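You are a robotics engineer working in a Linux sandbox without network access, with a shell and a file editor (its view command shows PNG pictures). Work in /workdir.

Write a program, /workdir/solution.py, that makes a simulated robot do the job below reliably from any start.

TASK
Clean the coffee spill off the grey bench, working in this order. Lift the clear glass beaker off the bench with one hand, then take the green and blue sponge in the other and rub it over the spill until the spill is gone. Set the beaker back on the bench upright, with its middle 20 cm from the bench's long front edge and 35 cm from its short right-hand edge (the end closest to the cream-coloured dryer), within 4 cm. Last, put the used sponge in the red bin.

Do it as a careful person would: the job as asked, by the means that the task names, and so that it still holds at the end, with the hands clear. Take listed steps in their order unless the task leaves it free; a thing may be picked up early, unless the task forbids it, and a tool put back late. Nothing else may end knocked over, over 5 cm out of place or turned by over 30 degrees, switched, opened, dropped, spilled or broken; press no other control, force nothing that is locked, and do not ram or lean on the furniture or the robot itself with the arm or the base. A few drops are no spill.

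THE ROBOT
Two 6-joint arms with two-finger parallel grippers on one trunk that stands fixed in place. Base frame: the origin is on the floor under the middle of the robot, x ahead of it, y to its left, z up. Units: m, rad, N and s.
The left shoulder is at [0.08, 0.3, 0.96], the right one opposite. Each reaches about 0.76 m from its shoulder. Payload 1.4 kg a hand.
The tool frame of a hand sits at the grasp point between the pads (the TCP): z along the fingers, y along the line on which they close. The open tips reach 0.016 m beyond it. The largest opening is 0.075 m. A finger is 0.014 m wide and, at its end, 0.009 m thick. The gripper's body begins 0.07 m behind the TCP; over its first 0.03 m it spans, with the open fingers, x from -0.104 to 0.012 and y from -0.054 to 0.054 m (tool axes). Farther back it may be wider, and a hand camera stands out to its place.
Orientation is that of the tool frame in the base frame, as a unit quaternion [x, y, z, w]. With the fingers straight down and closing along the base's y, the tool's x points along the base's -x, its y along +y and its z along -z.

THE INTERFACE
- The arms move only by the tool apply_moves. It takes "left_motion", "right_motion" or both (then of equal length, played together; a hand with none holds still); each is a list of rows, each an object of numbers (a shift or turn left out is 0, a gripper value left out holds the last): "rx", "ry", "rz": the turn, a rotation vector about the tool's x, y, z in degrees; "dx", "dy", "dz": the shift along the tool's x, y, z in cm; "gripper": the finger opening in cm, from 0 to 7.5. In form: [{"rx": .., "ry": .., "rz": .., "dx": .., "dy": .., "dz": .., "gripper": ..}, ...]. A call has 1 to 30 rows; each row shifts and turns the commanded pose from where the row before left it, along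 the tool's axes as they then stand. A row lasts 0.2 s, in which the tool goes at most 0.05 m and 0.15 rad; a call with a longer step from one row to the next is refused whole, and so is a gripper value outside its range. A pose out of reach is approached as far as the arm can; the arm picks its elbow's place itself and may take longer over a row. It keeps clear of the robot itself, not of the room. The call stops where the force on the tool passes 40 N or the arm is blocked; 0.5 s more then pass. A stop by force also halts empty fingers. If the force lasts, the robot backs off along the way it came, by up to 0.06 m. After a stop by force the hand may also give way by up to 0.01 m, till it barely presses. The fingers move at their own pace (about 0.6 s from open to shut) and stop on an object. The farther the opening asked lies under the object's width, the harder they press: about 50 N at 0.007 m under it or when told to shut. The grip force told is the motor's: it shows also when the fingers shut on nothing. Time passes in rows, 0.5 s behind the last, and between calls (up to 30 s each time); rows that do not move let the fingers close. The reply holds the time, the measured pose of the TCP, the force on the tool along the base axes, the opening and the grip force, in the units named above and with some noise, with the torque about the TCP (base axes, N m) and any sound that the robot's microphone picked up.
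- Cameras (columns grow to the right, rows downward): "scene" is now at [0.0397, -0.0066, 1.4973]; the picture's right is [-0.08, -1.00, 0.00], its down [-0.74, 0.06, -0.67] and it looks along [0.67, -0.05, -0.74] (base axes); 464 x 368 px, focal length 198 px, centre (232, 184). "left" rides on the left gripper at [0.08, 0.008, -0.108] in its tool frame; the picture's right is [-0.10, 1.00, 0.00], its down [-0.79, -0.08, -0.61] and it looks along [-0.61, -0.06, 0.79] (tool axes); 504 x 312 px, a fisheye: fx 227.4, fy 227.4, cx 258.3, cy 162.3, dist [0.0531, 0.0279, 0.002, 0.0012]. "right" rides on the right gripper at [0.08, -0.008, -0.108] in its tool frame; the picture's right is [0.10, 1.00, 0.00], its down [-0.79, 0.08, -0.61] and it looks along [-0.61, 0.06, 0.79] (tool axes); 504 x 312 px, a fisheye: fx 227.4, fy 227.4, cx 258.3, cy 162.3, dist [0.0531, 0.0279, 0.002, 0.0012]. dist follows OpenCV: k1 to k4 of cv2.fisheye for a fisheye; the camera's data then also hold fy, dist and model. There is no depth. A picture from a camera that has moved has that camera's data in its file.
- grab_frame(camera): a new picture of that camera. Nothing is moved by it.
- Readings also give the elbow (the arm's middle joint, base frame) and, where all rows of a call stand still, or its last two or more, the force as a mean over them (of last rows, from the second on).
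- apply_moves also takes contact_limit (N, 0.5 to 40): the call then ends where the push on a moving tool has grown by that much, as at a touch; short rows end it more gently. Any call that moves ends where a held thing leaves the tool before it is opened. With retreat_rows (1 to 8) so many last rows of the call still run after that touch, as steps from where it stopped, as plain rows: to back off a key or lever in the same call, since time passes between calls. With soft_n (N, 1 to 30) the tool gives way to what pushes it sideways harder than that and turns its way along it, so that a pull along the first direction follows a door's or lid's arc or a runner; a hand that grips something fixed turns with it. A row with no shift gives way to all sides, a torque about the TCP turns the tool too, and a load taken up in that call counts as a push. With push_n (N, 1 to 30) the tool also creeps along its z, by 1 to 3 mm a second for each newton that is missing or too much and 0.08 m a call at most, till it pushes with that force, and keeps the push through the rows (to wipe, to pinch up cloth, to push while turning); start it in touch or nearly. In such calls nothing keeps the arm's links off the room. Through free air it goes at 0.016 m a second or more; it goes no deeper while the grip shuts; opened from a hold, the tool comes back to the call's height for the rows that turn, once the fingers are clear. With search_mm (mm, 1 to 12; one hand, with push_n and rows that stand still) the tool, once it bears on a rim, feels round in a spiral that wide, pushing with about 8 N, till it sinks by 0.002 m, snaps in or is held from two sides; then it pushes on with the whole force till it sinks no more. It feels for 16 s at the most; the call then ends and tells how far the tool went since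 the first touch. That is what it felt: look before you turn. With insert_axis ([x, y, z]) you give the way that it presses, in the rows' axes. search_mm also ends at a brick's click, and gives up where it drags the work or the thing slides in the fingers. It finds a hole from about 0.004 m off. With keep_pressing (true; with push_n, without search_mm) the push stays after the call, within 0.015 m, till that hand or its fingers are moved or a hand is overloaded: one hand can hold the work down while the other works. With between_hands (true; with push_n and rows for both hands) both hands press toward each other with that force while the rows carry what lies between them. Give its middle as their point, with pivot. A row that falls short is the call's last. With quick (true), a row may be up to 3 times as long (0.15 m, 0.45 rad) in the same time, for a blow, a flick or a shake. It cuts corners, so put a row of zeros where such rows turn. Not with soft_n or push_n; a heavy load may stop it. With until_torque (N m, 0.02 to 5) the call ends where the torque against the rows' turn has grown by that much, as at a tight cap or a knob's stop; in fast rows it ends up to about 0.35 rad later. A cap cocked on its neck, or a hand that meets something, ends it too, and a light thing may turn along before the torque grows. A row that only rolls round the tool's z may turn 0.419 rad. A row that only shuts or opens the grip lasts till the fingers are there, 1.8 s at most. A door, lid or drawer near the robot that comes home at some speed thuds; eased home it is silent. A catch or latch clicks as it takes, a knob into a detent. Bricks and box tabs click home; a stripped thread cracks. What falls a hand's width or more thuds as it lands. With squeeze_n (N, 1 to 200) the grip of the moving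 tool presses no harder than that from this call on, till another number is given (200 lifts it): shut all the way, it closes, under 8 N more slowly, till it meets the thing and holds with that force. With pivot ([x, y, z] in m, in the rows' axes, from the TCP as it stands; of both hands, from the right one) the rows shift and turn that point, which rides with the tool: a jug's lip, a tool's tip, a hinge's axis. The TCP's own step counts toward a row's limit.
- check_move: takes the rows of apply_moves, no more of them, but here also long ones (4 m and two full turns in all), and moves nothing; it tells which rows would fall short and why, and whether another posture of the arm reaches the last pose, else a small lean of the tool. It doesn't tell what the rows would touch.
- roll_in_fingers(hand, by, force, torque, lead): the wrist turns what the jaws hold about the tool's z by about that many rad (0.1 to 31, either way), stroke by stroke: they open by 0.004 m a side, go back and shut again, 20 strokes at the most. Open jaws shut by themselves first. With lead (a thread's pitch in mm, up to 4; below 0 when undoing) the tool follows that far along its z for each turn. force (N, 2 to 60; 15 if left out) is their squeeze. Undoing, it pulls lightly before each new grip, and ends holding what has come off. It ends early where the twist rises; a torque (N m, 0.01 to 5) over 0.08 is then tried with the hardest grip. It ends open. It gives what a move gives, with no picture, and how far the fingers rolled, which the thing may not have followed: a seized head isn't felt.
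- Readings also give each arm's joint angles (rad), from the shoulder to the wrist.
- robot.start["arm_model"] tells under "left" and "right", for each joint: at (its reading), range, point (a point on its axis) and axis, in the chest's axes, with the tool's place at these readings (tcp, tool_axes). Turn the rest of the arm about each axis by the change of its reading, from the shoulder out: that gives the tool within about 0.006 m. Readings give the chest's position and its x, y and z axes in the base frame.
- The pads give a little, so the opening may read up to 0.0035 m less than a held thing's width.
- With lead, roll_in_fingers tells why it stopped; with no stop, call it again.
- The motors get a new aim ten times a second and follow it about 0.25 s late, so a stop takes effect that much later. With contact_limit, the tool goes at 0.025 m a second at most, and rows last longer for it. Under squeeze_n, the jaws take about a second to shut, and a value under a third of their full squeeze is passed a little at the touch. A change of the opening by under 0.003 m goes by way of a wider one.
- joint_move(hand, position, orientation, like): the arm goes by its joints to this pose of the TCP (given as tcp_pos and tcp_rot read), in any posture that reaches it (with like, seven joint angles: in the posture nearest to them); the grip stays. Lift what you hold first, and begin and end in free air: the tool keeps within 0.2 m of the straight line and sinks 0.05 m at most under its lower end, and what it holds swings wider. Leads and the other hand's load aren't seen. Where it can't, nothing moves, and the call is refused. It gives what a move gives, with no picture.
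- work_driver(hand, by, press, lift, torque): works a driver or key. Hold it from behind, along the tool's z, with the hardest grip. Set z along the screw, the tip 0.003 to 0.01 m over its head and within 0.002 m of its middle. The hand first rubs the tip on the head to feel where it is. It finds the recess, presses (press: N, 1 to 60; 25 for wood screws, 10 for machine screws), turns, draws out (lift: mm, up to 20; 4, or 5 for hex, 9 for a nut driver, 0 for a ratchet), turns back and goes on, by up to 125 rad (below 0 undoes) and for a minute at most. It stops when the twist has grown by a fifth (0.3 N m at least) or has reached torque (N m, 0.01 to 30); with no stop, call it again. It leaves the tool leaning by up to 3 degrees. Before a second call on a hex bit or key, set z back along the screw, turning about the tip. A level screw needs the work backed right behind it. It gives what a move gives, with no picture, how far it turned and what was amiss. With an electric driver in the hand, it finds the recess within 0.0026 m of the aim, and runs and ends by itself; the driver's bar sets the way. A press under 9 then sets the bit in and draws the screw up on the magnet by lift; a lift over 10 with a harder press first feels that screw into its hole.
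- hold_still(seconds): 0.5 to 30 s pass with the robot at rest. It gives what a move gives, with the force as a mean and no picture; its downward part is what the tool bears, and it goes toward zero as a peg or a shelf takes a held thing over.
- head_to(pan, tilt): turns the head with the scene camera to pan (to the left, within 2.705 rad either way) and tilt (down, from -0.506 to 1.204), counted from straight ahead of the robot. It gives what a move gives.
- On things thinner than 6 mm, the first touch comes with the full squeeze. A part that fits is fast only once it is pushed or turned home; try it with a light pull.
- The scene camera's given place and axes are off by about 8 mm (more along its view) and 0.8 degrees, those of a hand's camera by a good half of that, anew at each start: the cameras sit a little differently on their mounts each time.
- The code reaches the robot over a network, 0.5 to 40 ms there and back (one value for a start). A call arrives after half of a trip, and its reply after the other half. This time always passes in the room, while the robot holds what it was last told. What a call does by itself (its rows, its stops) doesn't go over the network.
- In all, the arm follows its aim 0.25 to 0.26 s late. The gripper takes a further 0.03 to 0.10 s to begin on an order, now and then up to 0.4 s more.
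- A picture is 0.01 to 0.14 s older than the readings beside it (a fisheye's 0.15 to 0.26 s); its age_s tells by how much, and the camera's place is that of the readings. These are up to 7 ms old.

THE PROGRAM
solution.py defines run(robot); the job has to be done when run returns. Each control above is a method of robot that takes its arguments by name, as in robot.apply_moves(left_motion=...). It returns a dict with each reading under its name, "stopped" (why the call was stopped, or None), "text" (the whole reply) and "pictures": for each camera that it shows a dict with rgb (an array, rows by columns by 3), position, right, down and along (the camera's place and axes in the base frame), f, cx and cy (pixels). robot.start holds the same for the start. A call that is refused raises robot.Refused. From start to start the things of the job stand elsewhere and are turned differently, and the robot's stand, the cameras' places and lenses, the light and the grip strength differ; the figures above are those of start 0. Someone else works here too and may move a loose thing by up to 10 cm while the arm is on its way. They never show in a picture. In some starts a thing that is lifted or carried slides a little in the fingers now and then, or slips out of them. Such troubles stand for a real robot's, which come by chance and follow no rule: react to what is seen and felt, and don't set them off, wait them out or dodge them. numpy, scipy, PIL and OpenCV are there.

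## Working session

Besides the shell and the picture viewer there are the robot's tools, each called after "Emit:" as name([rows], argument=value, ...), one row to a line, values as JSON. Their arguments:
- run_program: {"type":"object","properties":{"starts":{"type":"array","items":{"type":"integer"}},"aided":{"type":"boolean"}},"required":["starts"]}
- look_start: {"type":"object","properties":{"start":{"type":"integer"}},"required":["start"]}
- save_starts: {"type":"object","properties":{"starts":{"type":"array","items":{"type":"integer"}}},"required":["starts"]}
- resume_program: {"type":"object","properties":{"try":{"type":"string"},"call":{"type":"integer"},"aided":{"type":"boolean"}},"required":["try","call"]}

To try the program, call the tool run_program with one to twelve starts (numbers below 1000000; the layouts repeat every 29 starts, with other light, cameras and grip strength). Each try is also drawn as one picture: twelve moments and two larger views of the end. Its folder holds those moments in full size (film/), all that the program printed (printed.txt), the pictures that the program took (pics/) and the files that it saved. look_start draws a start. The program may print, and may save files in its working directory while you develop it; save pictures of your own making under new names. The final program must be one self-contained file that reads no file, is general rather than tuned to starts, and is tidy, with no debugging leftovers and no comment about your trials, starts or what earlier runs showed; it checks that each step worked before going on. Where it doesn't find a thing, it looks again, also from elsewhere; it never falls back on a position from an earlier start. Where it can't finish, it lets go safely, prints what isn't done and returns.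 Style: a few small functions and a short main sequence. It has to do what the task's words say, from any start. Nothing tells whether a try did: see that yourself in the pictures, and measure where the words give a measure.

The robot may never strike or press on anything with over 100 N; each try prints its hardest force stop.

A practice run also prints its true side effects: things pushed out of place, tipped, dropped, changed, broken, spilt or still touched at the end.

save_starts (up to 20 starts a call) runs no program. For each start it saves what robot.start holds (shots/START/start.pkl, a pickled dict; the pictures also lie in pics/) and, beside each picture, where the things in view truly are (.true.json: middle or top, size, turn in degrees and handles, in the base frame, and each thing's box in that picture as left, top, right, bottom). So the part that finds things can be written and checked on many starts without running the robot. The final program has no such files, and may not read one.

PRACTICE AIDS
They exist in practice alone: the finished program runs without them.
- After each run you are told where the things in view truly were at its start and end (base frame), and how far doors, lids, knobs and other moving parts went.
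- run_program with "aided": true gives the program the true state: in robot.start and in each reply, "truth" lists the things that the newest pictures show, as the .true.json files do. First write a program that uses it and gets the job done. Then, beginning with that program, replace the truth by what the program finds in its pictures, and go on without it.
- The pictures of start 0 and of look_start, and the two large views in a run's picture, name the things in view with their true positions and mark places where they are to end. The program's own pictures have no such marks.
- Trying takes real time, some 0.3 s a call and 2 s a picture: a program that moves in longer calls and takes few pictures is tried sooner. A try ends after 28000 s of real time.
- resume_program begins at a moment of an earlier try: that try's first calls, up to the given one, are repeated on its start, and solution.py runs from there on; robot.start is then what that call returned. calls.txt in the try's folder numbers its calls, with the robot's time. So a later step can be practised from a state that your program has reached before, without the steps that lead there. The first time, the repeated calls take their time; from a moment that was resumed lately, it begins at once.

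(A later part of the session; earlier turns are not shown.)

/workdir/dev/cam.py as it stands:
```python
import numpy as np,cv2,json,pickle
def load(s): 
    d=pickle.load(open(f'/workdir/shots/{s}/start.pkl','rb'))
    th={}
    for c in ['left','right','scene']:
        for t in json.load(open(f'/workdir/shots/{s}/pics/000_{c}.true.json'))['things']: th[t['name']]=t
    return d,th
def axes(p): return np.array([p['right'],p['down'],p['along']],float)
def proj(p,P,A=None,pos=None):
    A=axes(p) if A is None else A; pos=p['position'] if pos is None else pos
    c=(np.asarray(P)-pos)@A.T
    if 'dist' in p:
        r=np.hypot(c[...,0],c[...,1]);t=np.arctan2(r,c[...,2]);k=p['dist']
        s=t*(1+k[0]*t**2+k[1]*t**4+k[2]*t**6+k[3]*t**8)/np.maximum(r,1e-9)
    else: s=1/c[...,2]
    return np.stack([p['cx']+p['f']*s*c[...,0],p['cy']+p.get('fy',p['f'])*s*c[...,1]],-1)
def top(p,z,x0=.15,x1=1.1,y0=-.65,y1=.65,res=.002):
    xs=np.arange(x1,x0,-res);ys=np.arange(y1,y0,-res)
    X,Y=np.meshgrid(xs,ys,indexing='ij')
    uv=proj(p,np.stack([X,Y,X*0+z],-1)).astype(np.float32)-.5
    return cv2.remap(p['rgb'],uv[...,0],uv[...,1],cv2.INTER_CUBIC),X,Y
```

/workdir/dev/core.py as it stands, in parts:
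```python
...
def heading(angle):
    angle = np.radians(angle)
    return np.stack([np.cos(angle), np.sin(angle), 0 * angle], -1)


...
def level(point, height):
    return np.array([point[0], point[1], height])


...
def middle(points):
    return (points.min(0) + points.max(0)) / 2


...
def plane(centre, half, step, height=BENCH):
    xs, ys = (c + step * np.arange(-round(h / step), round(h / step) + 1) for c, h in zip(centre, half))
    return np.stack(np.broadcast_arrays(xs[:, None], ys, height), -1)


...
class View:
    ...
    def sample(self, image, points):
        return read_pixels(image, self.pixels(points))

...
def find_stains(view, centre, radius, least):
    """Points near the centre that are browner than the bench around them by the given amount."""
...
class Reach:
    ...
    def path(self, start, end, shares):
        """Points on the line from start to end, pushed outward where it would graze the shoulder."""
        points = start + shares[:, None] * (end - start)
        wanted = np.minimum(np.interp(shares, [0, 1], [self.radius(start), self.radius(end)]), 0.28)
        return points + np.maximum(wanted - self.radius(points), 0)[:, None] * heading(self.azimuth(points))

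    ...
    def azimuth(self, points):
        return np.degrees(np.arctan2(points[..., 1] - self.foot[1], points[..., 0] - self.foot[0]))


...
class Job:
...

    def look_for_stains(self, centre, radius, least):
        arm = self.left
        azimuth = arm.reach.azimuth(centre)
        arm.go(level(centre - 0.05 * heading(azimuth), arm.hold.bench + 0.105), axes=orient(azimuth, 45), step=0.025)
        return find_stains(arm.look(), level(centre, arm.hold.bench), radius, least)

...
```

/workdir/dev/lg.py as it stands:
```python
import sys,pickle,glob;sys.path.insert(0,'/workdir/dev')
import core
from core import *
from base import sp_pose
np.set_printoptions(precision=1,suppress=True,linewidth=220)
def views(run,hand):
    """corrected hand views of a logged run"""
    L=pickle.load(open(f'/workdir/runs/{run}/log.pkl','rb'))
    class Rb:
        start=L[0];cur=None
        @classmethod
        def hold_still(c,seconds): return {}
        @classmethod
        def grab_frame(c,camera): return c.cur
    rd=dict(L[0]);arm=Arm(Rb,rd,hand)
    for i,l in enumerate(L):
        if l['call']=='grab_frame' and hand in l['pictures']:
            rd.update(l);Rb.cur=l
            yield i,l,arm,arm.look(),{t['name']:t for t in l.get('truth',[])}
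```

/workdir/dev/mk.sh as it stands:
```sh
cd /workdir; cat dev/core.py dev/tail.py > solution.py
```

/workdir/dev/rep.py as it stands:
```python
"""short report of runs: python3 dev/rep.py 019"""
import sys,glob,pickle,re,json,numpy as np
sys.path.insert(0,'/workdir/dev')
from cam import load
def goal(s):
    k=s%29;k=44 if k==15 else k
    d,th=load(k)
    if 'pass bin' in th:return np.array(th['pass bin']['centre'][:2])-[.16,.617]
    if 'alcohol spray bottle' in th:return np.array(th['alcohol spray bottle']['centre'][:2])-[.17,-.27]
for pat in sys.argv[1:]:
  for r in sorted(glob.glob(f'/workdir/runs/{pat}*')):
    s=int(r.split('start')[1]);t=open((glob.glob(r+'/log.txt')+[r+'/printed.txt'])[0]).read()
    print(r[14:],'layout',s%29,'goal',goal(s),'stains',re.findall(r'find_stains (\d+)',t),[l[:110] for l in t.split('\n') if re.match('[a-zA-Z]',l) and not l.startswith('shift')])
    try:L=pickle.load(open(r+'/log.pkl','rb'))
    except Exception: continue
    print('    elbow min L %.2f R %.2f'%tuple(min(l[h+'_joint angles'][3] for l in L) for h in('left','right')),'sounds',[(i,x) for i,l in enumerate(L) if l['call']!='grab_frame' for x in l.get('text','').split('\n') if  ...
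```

Emit:
run_program(starts=[58,59,60,61,62,63,64,65,66,67,68,69])

```text
start 58: the program ran to its end; ended at 206 s after 104 calls; force stops 0; side effects: none; picture: runs/032_start58/film.png
truly, at the start (base frame, m): lab beaker middle [0.424, -0.315, 0.847], turned 49.0 degrees; sponge middle [0.446, 0.238, 0.816]; reject bin middle [0.702, 0.21, 0.825], turned -101.0 degrees; pass bin middle [0.74, 0.515, 0.825], turned -90.0 degrees; antistatic brush middle [0.586, -0.2, 0.817], turned -20.0 degrees
truly, at the end (base frame, m): lab beaker middle [0.581, -0.092, 0.847], turned 101.0 degrees; sponge middle [0.715, 0.211, 0.82]; reject bin middle [0.702, 0.21, 0.825], turned -101.0 degrees
truly, parts that move: alcohol spray bottle trigger turns from 0 (shut) to 20 (open) degrees: -0 at the start, -0 to -0 on the way, -0 at the end; dryer drawer slides from 0 (shut) to 160 (open) mm: 0 at the start, 0 to 0 on the way, 0 at the end; dryer heat switch turns from 0 (shut) to 90 (open) degrees: 0 at the start, 0 to 0 on the way, 0 at the end; dryer start button slides from 0 (shut) to 4 (open) mm: -0 at the start, -0 to -0 on the way, -0 at the end; dryer power switch turns from 0 (shut) to 90 (open) degrees: 0 at the start, 0 to 0 on the way, 0 at the end; parts scale tare button slides from 0 (shut) to 2 (open) mm: -0 at the start, -0 to -0 on the way, -0 at the end; press ram slides from 0 (shut) to 31 (open) mm: -0 at the start, -0 to -0 on the way, -0 at the end; press lever turns from 0 (shut) to 65 (open) degrees: -0 at the start, -0 to -0 on the way, -0 at the end

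start 59: the program ran to its end; ended at 208 s after 105 calls; force stops 0; side effects: none; picture: runs/032_start59/film.png
truly, at the start (base frame, m): lab beaker middle [0.236, -0.171, 0.847], turned 53.0 degrees; sponge middle [0.3, 0.201, 0.816]; reject bin middle [0.518, 0.249, 0.825], turned -31.0 degrees; antistatic brush middle [0.446, -0.15, 0.817], turned -20.0 degrees; alcohol spray bottle middle [0.55, -0.32, 0.912], turned 110.0 degrees; pass bin middle [0.54, 0.565, 0.825], turned -90.0 degrees; dryer power switch middle [0.73, 0.145, 0.956], turned to 0.0 degrees (shut 0.0, open 90.0); dryer drawer middle [0.715, 0.06, 0.849], slid to 0.0 (shut 0.0, open 0.16); dryer heat switch middle [0.73, 0.06, 0.956], turned to 0.0 degrees (shut 0.0, open 90.0)
truly, at the end (base frame, m): lab beaker middle [0.39, -0.039, 0.847], turned 86.0 degrees; sponge middle [0.52, 0.255, 0.82]; check bench top top [0.6, 0.825, 0.8], turned -90.0 degrees; reject bin middle [0.518, 0.249, 0.825], turned -31.0 degrees; press ram middle [0.535, 0.731, 0.968], slid to -0.0 (shut 0.0, open 0.031); press lever middle [0.548, 0.69, 1.078], turned to -0.0 degrees (shut 0.0, open 65.0); pass bin middle [0.54, 0.565, 0.825], turned -90.0 degrees; alcohol spray bottle middle [0.55, -0.32, 0.912], turned 110.0 degrees
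truly, parts that move: dryer power switch turns from 0 (shut) to 90 (open) degrees: 0 at the start, 0 to 0 on the way, 0 at the end; dryer drawer slides from 0 (shut) to 160 (open) mm: 0 at the start, 0 to 0 on the way, 0 at the end; dryer heat switch turns from 0 (shut) to 90 (open) degrees: 0 at the start, 0 to 0 on the way, 0 at the end; press lever turns from 0 (shut) to 65 (open) degrees: -0 at the start, -0 to -0 on the way, -0 at the end; press ram slides from 0 (shut) to 31 (open) mm: -0 at the start, -0 to -0 on the way, -0 at the end; alcohol spray bottle trigger turns from 0 (shut) to 20 (open) degrees: -0 at the start, -0 to -0 on the way, -0 at the end; dryer start button slides from 0 (shut) to 4 (open) mm: -0 at the start, -0 to -0 on the way, -0 at the end; parts scale tare button slides from 0 (shut) to 2 (open) mm: -0 at the start, -0 to -0 on the way, -0 at the end

start 60: the program ran to its end; ended at 198 s after 102 calls; force stops 0; side effects: none; picture: runs/032_start60/film.png
truly, at the start (base frame, m): lab beaker middle [0.411, -0.312, 0.847], turned 105.0 degrees; sponge middle [0.38, 0.11, 0.816]; reject bin middle [0.635, 0.295, 0.825], turned 170.0 degrees; pass bin middle [0.64, 0.565, 0.825], turned -90.0 degrees; alcohol spray bottle middle [0.65, -0.32, 0.912], turned 110.0 degrees; alcohol spray bottle trigger middle [0.66, -0.349, 0.98], turned to -0.0 degrees (shut 0.0, open 20.0); antistatic brush middle [0.536, -0.15, 0.817], turned -20.0 degrees
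truly, at the end (base frame, m): lab beaker middle [0.479, -0.047, 0.847], turned 147.0 degrees; sponge middle [0.635, 0.301, 0.82]; check bench top top [0.7, 0.825, 0.8], turned -90.0 degrees; reject bin middle [0.636, 0.296, 0.825], turned 170.0 degrees
truly, parts that move: alcohol spray bottle trigger turns from 0 (shut) to 20 (open) degrees: -0 at the start, -0 to -0 on the way, -0 at the end; dryer drawer slides from 0 (shut) to 160 (open) mm: 0 at the start, 0 to 0 on the way, 0 at the end; dryer heat switch turns from 0 (shut) to 90 (open) degrees: 0 at the start, 0 to 0 on the way, 0 at the end; dryer power switch turns from 0 (shut) to 90 (open) degrees: 0 at the start, 0 to 0 on the way, 0 at the end; parts scale tare button slides from 0 (shut) to 2 (open) mm: -0 at the start, -0 to -0 on the way, -0 at the end; press ram slides from 0 (shut) to 31 (open) mm: -0 at the start, -0 to -0 on the way, -0 at the end; press lever turns from 0 (shut) to 65 (open) degrees: -0 at the start, -0 to -0 on the way, -0 at the end

start 61: the program ran to its end; ended at 205 s after 101 calls; force stops 0; side effects: none; picture: runs/032_start61/film.png
truly, at the start (base frame, m): lab beaker middle [0.482, -0.3, 0.847], turned -14.0 degrees; sponge middle [0.446, 0.205, 0.816]; reject bin middle [0.65, 0.299, 0.825], turned -89.0 degrees
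truly, at the end (base frame, m): lab beaker middle [0.58, -0.002, 0.847], turned 47.0 degrees; sponge middle [0.651, 0.303, 0.82]; check bench top top [0.8, 0.875, 0.8], turned -90.0 degrees; reject bin middle [0.65, 0.299, 0.825], turned -89.0 degrees
truly, parts that move: alcohol spray bottle trigger turns from 0 (shut) to 20 (open) degrees: -0 at the start, -0 to -0 on the way, -0 at the end; dryer drawer slides from 0 (shut) to 160 (open) mm: 0 at the start, 0 to 0 on the way, 0 at the end; dryer heat switch turns from 0 (shut) to 90 (open) degrees: 0 at the start, 0 to 0 on the way, 0 at the end; dryer power switch turns from 0 (shut) to 90 (open) degrees: 0 at the start, 0 to 0 on the way, 0 at the end; press ram slides from 0 (shut) to 31 (open) mm: -0 at the start, -0 to -0 on the way, -0 at the end; press lever turns from 0 (shut) to 65 (open) degrees: -0 at the start, -0 to -0 on the way, -0 at the end; dryer start button slides from 0 (shut) to 4 (open) mm: -0 at the start, -0 to -0 on the way, -0 at the end

start 62: the program ran to its end; ended at 238 s after 123 calls; force stops 0; side effects: none; picture: runs/032_start62/film.png
truly, at the start (base frame, m): lab beaker middle [0.551, -0.256, 0.847], turned 44.0 degrees; sponge middle [0.413, 0.08, 0.816]; reject bin middle [0.741, 0.231, 0.825], turned 87.0 degrees; antistatic brush middle [0.72, -0.272, 0.817], turned -20.0 degrees; pass bin middle [0.74, 0.415, 0.825], turned -90.0 degrees; alcohol spray bottle middle [0.75, -0.47, 0.912], turned 110.0 degrees; alcohol spray bottle trigger middle [0.76, -0.499, 0.98], turned to -0.0 degrees (shut 0.0, open 20.0); press ram middle [0.735, 0.581, 0.968], slid to -0.0 (shut 0.0, open 0.031)
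truly, at the end (base frame, m): lab beaker middle [0.583, -0.192, 0.847], turned 84.0 degrees; sponge middle [0.752, 0.231, 0.82]; reject bin middle [0.741, 0.231, 0.825], turned 87.0 degrees
truly, parts that move: alcohol spray bottle trigger turns from 0 (shut) to 20 (open) degrees: -0 at the start, -0 to -0 on the way, -0 at the end; press ram slides from 0 (shut) to 31 (open) mm: -0 at the start, -0 to -0 on the way, -0 at the end; press lever turns from 0 (shut) to 65 (open) degrees: -0 at the start, -0 to -0 on the way, -0 at the end; dryer start button slides from 0 (shut) to 4 (open) mm: -0 at the start, -0 to -0 on the way, -0 at the end; dryer drawer slides from 0 (shut) to 160 (open) mm: 0 at the start, 0 to 0 on the way, 0 at the end; dryer heat switch turns from 0 (shut) to 90 (open) degrees: 0 at the start, 0 to 0 on the way, 0 at the end; dryer power switch turns from 0 (shut) to 90 (open) degrees: 0 at the start, 0 to 0 on the way, 0 at the end; parts scale tare button slides from 0 (shut) to 2 (open) mm: -0 at the start, -0 to -0 on the way, -0 at the end
wipe: the beaker has been moved

start 63: the program ran to its end; ended at 215 s after 111 calls; force stops 0; side effects: none; picture: runs/032_start63/film.png
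truly, at the start (base frame, m): lab beaker middle [0.415, -0.231, 0.847], turned -152.0 degrees; sponge middle [0.416, -0.027, 0.816]; reject bin middle [0.689, 0.142, 0.825], turned -174.0 degrees; antistatic brush middle [0.573, -0.25, 0.817], turned -20.0 degrees; pass bin middle [0.69, 0.465, 0.825], turned -90.0 degrees; alcohol spray bottle middle [0.7, -0.42, 0.912], turned 110.0 degrees; alcohol spray bottle trigger middle [0.71, -0.449, 0.98], turned to -0.0 degrees (shut 0.0, open 20.0); press ram middle [0.685, 0.631, 0.968], slid to -0.0 (shut 0.0, open 0.031)
truly, at the end (base frame, m): lab beaker middle [0.537, -0.131, 0.847], turned -140.0 degrees; sponge middle [0.69, 0.128, 0.82]; check bench top top [0.75, 0.725, 0.8], turned -90.0 degrees; reject bin middle [0.689, 0.142, 0.825], turned -174.0 degrees
truly, parts that move: alcohol spray bottle trigger turns from 0 (shut) to 20 (open) degrees: -0 at the start, -0 to -0 on the way, -0 at the end; press ram slides from 0 (shut) to 31 (open) mm: -0 at the start, -0 to -0 on the way, -0 at the end; press lever turns from 0 (shut) to 65 (open) degrees: -0 at the start, -0 to -0 on the way, -0 at the end; dryer drawer slides from 0 (shut) to 160 (open) mm: 0 at the start, 0 to 0 on the way, 0 at the end; dryer heat switch turns from 0 (shut) to 90 (open) degrees: 0 at the start, 0 to 0 on the way, 0 at the end; dryer start button slides from 0 (shut) to 4 (open) mm: -0 at the start, -0 to -0 on the way, -0 at the end; dryer power switch turns from 0 (shut) to 90 (open) degrees: 0 at the start, 0 to 0 on the way, 0 at the end; parts scale tare button slides from 0 (shut) to 2 (open) mm: -0 at the start, -0 to -0 on the way, -0 at the end

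start 64: the program ran to its end; ended at 205 s after 105 calls; force stops 0; side effects: none; picture: runs/032_start64/film.png
truly, at the start (base frame, m): lab beaker middle [0.359, -0.327, 0.847], turned -36.0 degrees; sponge middle [0.363, 0.12, 0.816]; reject bin middle [0.682, 0.25, 0.825], turned 86.0 degrees; antistatic brush middle [0.57, -0.146, 0.817], turned -20.0 degrees; alcohol spray bottle middle [0.6, -0.37, 0.912], turned 110.0 degrees; pass bin middle [0.59, 0.515, 0.825], turned -90.0 degrees; alcohol spray bottle trigger middle [0.61, -0.399, 0.98], turned to -0.0 degrees (shut 0.0, open 20.0); dryer start button middle [0.78, -0.075, 0.946], slid to -0.0 (shut 0.0, open 0.004); press ram middle [0.585, 0.681, 0.968], slid to -0.0 (shut 0.0, open 0.031); press lever middle [0.598, 0.64, 1.078], turned to -0.0 degrees (shut 0.0, open 65.0); dryer power switch middle [0.78, 0.095, 0.956], turned to 0.0 degrees (shut 0.0, open 90.0); dryer drawer middle [0.765, 0.01, 0.849], slid to 0.0 (shut 0.0, open 0.16)
truly, at the end (base frame, m): lab beaker middle [0.429, -0.101, 0.847], turned 1.0 degrees; sponge middle [0.697, 0.246, 0.82]; check bench top top [0.65, 0.775, 0.8], turned -90.0 degrees; reject bin middle [0.682, 0.25, 0.825], turned 86.0 degrees; press ram middle [0.585, 0.681, 0.968], slid to -0.0 (shut 0.0, open 0.031); press lever middle [0.598, 0.64, 1.078], turned to -0.0 degrees (shut 0.0, open 65.0); pass bin middle [0.59, 0.515, 0.825], turned -90.0 degrees; alcohol spray bottle trigger middle [0.61, -0.399, 0.98], turned to -0.0 degrees (shut 0.0, open 20.0)
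truly, parts that move: alcohol spray bottle trigger turns from 0 (shut) to 20 (open) degrees: -0 at the start, -0 to -0 on the way, -0 at the end; dryer start button slides from 0 (shut) to 4 (open) mm: -0 at the start, -0 to -0 on the way, -0 at the end; press ram slides from 0 (shut) to 31 (open) mm: -0 at the start, -0 to -0 on the way, -0 at the end; press lever turns from 0 (shut) to 65 (open) degrees: -0 at the start, -0 to -0 on the way, -0 at the end; dryer power switch turns from 0 (shut) to 90 (open) degrees: 0 at the start, 0 to 0 on the way, 0 at the end; dryer drawer slides from 0 (shut) to 160 (open) mm: 0 at the start, 0 to 0 on the way, 0 at the end; dryer heat switch turns from 0 (shut) to 90 (open) degrees: 0 at the start, 0 to 0 on the way, 0 at the end

start 65: the program ran to its end; ended at 222 s after 110 calls; force stops 0; side effects: none; picture: runs/032_start65/film.png
truly, at the start (base frame, m): lab beaker middle [0.443, -0.274, 0.847], turned -7.0 degrees; sponge middle [0.42, 0.192, 0.816]; reject bin middle [0.711, 0.174, 0.825], turned 10.0 degrees; pass bin middle [0.69, 0.465, 0.825], turned -90.0 degrees; alcohol spray bottle middle [0.7, -0.42, 0.912], turned 110.0 degrees; antistatic brush middle [0.628, -0.25, 0.817], turned -20.0 degrees; press ram middle [0.685, 0.631, 0.968], slid to -0.0 (shut 0.0, open 0.031)
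truly, at the end (base frame, m): lab beaker middle [0.518, -0.142, 0.847], turned 3.0 degrees; sponge middle [0.724, 0.176, 0.82]; check bench top top [0.75, 0.725, 0.8], turned -90.0 degrees; reject bin middle [0.711, 0.174, 0.825], turned 10.0 degrees
truly, parts that move: press ram slides from 0 (shut) to 31 (open) mm: -0 at the start, -0 to -0 on the way, -0 at the end; press lever turns from 0 (shut) to 65 (open) degrees: -0 at the start, -0 to -0 on the way, -0 at the end; alcohol spray bottle trigger turns from 0 (shut) to 20 (open) degrees: -0 at the start, -0 to -0 on the way, -0 at the end; dryer drawer slides from 0 (shut) to 160 (open) mm: 0 at the start, 0 to 0 on the way, 0 at the end; dryer heat switch turns from 0 (shut) to 90 (open) degrees: 0 at the start, 0 to 0 on the way, 0 at the end; dryer power switch turns from 0 (shut) to 90 (open) degrees: 0 at the start, 0 to 0 on the way, 0 at the end; parts scale tare button slides from 0 (shut) to 2 (open) mm: -0 at the start, -0 to -0 on the way, -0 at the end

start 66: the program ran to its end; ended at 210 s after 104 calls; force stops 0; side effects: none; picture: runs/032_start66/film.png
truly, at the start (base frame, m): lab beaker middle [0.436, -0.257, 0.847], turned -78.0 degrees; sponge middle [0.434, 0.194, 0.816]; reject bin middle [0.701, 0.276, 0.825], turned 9.0 degrees; antistatic brush middle [0.619, -0.15, 0.817], turned -20.0 degrees; alcohol spray bottle middle [0.7, -0.32, 0.912], turned 110.0 degrees; pass bin middle [0.69, 0.565, 0.825], turned -90.0 degrees; alcohol spray bottle trigger middle [0.71, -0.349, 0.98], turned to -0.0 degrees (shut 0.0, open 20.0)
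truly, at the end (base frame, m): lab beaker middle [0.535, -0.048, 0.847], turned -41.0 degrees; sponge middle [0.705, 0.261, 0.82]; reject bin middle [0.701, 0.276, 0.825], turned 9.0 degrees
truly, parts that move: alcohol spray bottle trigger turns from 0 (shut) to 20 (open) degrees: -0 at the start, -0 to -0 on the way, -0 at the end; dryer drawer slides from 0 (shut) to 160 (open) mm: 0 at the start, 0 to 0 on the way, 0 at the end; dryer heat switch turns from 0 (shut) to 90 (open) degrees: 0 at the start, 0 to 0 on the way, 0 at the end; dryer power switch turns from 0 (shut) to 90 (open) degrees: 0 at the start, 0 to 0 on the way, 0 at the end; press ram slides from 0 (shut) to 31 (open) mm: -0 at the start, -0 to -0 on the way, -0 at the end; press lever turns from 0 (shut) to 65 (open) degrees: -0 at the start, -0 to -0 on the way, -0 at the end; parts scale tare button slides from 0 (shut) to 2 (open) mm: -0 at the start, -0 to -0 on the way, -0 at the end

start 67: the program ran to its end; ended at 217 s after 108 calls; force stops 0; side effects: none; picture: runs/032_start67/film.png
truly, at the start (base frame, m): lab beaker middle [0.561, -0.063, 0.847], turned 1.0 degrees; sponge middle [0.427, 0.358, 0.816]; reject bin middle [0.66, 0.131, 0.825], turned 2.0 degrees; alcohol spray bottle middle [0.65, -0.27, 0.912], turned 110.0 degrees; antistatic brush middle [0.675, -0.1, 0.817], turned -20.0 degrees; pass bin middle [0.64, 0.615, 0.825], turned -90.0 degrees
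truly, at the end (base frame, m): lab beaker middle [0.471, -0.006, 0.847], turned 12.0 degrees; sponge middle [0.654, 0.113, 0.82]; check bench top top [0.7, 0.875, 0.8], turned -90.0 degrees; reject bin middle [0.66, 0.131, 0.825], turned 2.0 degrees
truly, parts that move: dryer power switch turns from 0 (shut) to 90 (open) degrees: 0 at the start, 0 to 0 on the way, 0 at the end; dryer start button slides from 0 (shut) to 4 (open) mm: -0 at the start, -0 to -0 on the way, -0 at the end; dryer heat switch turns from 0 (shut) to 90 (open) degrees: 0 at the start, 0 to 0 on the way, 0 at the end; dryer drawer slides from 0 (shut) to 160 (open) mm: 0 at the start, 0 to 0 on the way, 0 at the end; alcohol spray bottle trigger turns from 0 (shut) to 20 (open) degrees: -0 at the start, -0 to -0 on the way, -0 at the end; parts scale tare button slides from 0 (shut) to 2 (open) mm: -0 at the start, -0 to -0 on the way, -0 at the end; press ram slides from 0 (shut) to 31 (open) mm: -0 at the start, -0 to -0 on the way, -0 at the end; press lever turns from 0 (shut) to 65 (open) degrees: -0 at the start, -0 to -0 on the way, -0 at the end

start 68: the program ran to its end; ended at 207 s after 105 calls; force stops 0; side effects: none; picture: runs/032_start68/film.png
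truly, at the start (base frame, m): lab beaker middle [0.42, -0.273, 0.847], turned 131.0 degrees; sponge middle [0.568, 0.217, 0.816]; reject bin middle [0.731, 0.131, 0.825], turned 81.0 degrees; pass bin middle [0.74, 0.515, 0.825], turned -90.0 degrees
truly, at the end (base frame, m): lab beaker middle [0.584, -0.088, 0.847], turned 175.0 degrees; sponge middle [0.749, 0.13, 0.82]; reject bin middle [0.731, 0.131, 0.825], turned 81.0 degrees
truly, parts that move: alcohol spray bottle trigger turns from 0 (shut) to 20 (open) degrees: -0 at the start, -0 to -0 on the way, -0 at the end; dryer power switch turns from 0 (shut) to 90 (open) degrees: 0 at the start, 0 to 0 on the way, 0 at the end; dryer drawer slides from 0 (shut) to 160 (open) mm: 0 at the start, 0 to 0 on the way, 0 at the end; dryer heat switch turns from 0 (shut) to 90 (open) degrees: 0 at the start, 0 to 0 on the way, 0 at the end; dryer start button slides from 0 (shut) to 4 (open) mm: -0 at the start, -0 to -0 on the way, -0 at the end; press ram slides from 0 (shut) to 31 (open) mm: -0 at the start, -0 to -0 on the way, -0 at the end; press lever turns from 0 (shut) to 65 (open) degrees: -0 at the start, -0 to -0 on the way, -0 at the end; parts scale tare button slides from 0 (shut) to 2 (open) mm: -0 at the start, -0 to -0 on the way, -0 at the end

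start 69: the program ran to its end; ended at 209 s after 108 calls; force stops 0; side effects: none; picture: runs/032_start69/film.png
truly, at the start (base frame, m): lab beaker middle [0.409, -0.286, 0.847], turned -83.0 degrees; sponge middle [0.456, 0.018, 0.816]; reject bin middle [0.782, 0.219, 0.825], turned -13.0 degrees; pass bin middle [0.74, 0.515, 0.825], turned -90.0 degrees
truly, at the end (base frame, m): lab beaker middle [0.572, -0.092, 0.847], turned -58.0 degrees; sponge middle [0.792, 0.212, 0.82]; reject bin middle [0.782, 0.219, 0.825], turned -13.0 degrees
truly, parts that move: alcohol spray bottle trigger turns from 0 (shut) to 20 (open) degrees: -0 at the start, -0 to -0 on the way, -0 at the end; dryer drawer slides from 0 (shut) to 160 (open) mm: 0 at the start, 0 to 0 on the way, 0 at the end; dryer heat switch turns from 0 (shut) to 90 (open) degrees: 0 at the start, 0 to 0 on the way, 0 at the end; dryer power switch turns from 0 (shut) to 90 (open) degrees: 0 at the start, 0 to 0 on the way, 0 at the end; press ram slides from 0 (shut) to 31 (open) mm: -0 at the start, -0 to -0 on the way, -0 at the end; press lever turns from 0 (shut) to 65 (open) degrees: -0 at the start, -0 to -0 on the way, -0 at the end; parts scale tare button slides from 0 (shut) to 2 (open) mm: -0 at the start, -0 to -0 on the way, -0 at the end
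```

```bash
cd /workdir && python3 dev/rep.py 032 | paste - - | cut -c1-190; ls runs/032_start58 runs/032_start58/film; cat > dev/res.py <<'E'
"""montage: spill area in the hand camera before / after first rub / at the end, contrast-stretched"""
import sys;sys.path.insert(0,'/workdir/dev')
from lg import *
import os
from multiprocessing import Pool
def f(r):
    ims=[];c=None
    for i,l,arm,v,th in views(r,'left'):
        if 'look_for_stains' not in l['where']: continue
        if c is None: c=middle(find_stains(v,level(arm.tcp+.05*heading(arm.reach.azimuth(arm.tcp)),.8),.11,.4))
        P=plane(c,(.08,.08),.001)[::-1,::-1]
        rgb=l['pictures']['left']['rgb']
        ims.append(np.nan_to_num(np.dstack([v.sample(rgb[...,k],P) for k in (2,1,0)])))
    o=np.hstack([ims[0],ims[1],ims[-1]]).astype(np.uint8).copy();cv2.putText(o,r,(2,12),0,.45,(0,255,255));return o
rs=[os.path.basename(r) for r in sorted(glob.glob(f'/workdir/runs/{sys.argv[1]}*'))]
with Pool(2) as p: I=p.map(f,rs)
I+=[I[0]*0]*(-len(I)%3)
cv2.imwrite('/workdir/v/a.png',np.vstack([np.hstack(I[k:k+3]) for k in range(0,len(I),3)]))
E
OMP_NUM_THREADS=1 python3 dev/res.py 032
```

```text
032_start58 layout 0 goal [ 0.58  -0.102] stains ['1482', '0', '0'] []	    elbow min L 0.79 R 0.79 sounds []
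032_start59 layout 1 goal [ 0.38  -0.052] stains ['1330', '0', '0'] []	    elbow min L 0.97 R 1.57 sounds []
032_start60 layout 2 goal [ 0.48  -0.052] stains ['1306', '0', '0'] []	    elbow min L 0.74 R 1.22 sounds []
032_start61 layout 3 goal None stains ['1349', '0', '0'] []	    elbow min L 0.79 R 0.81 sounds []
032_start62 layout 4 goal [ 0.58  -0.202] stains ['1503', '0', '0'] ['wipe: the beaker has been moved']	    elbow min L 0.80 R 0.81 sounds []
032_start63 layout 5 goal [ 0.53  -0.152] stains ['1493', '0', '0'] []	    elbow min L 0.79 R 1.10 sounds []
032_start64 layout 6 goal [ 0.43  -0.102] stains ['1399', '0', '0'] []	    elbow min L 0.80 R 1.44 sounds []
032_start65 layout 7 goal [ 0.53  -0.152] stains ['1494', '0', '0'] []	    elbow min L 0.79 R 1.20 sounds []
032_start66 layout 8 goal [ 0.53  -0.052] stains ['1213', '0', '0'] []	    elbow min L 0.94 R 0.80 sounds []
032_start67 layout 9 goal [ 0.48  -0.002] stains ['1265', '0', '0'] []	    elbow min L 0.80 R 0.87 sounds []
032_start68 layout 10 goal [ 0.58  -0.102] stains ['1453', '0', '0'] []	    elbow min L 0.80 R 0.81 sounds []
032_start69 layout 11 goal [ 0.58  -0.102] stains ['1497', '0', '0'] []	    elbow min L 0.79 R 0.82 sounds []
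runs/032_start58:
calls.txt
film
film.png
log.pkl
log.txt
pics
printed.txt
solution.py

runs/032_start58/film:
00_0s.png
01_13s.png
02_21s.png
03_41s.png
04_59s.png
05_79s.png
06_102s.png
07_125s.png
08_147s.png
09_174s.png
10_192s.png
11_206s.png
```

View /workdir/v/a.png

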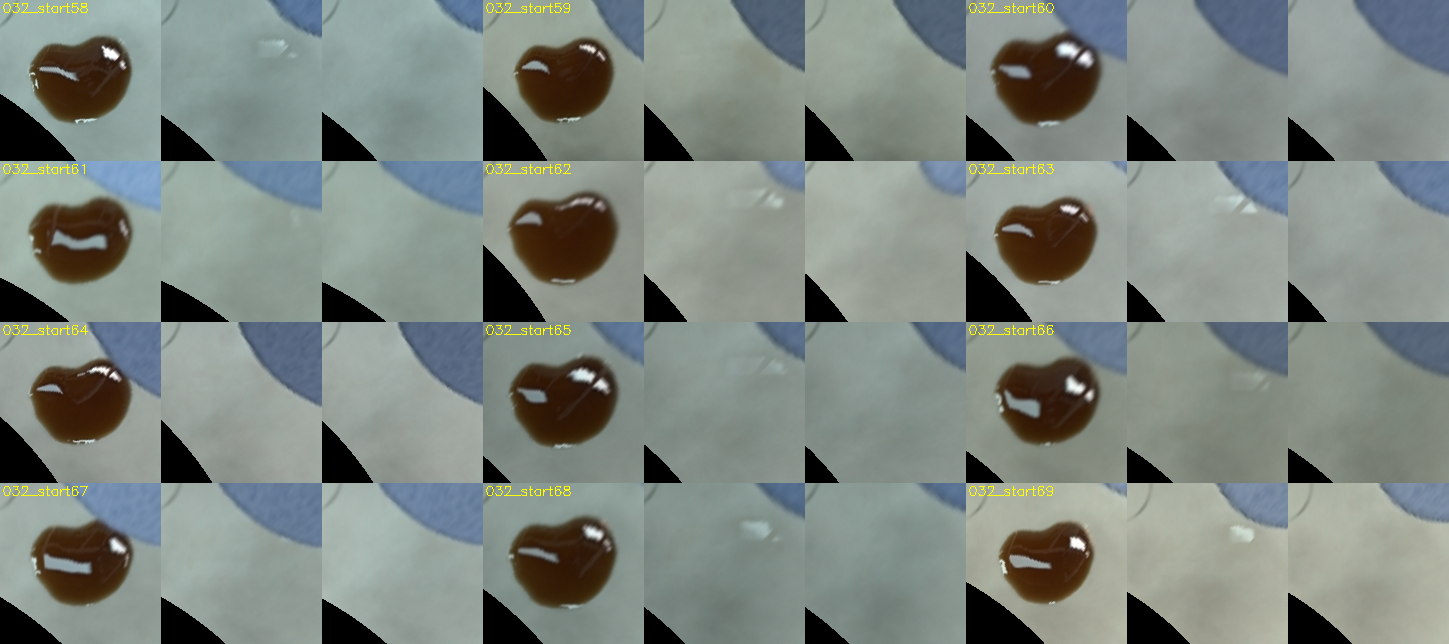

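```bash
cd /workdir && sed -i 's/centre - 0.05 \* heading(azimuth), arm.hold.bench + 0.105)/centre - 0.04 * heading(azimuth), arm.hold.bench + 0.115)/' dev/core.py && grep -c "bench + 0.115" dev/core.py && sh dev/mk.sh
```

```text
1
```

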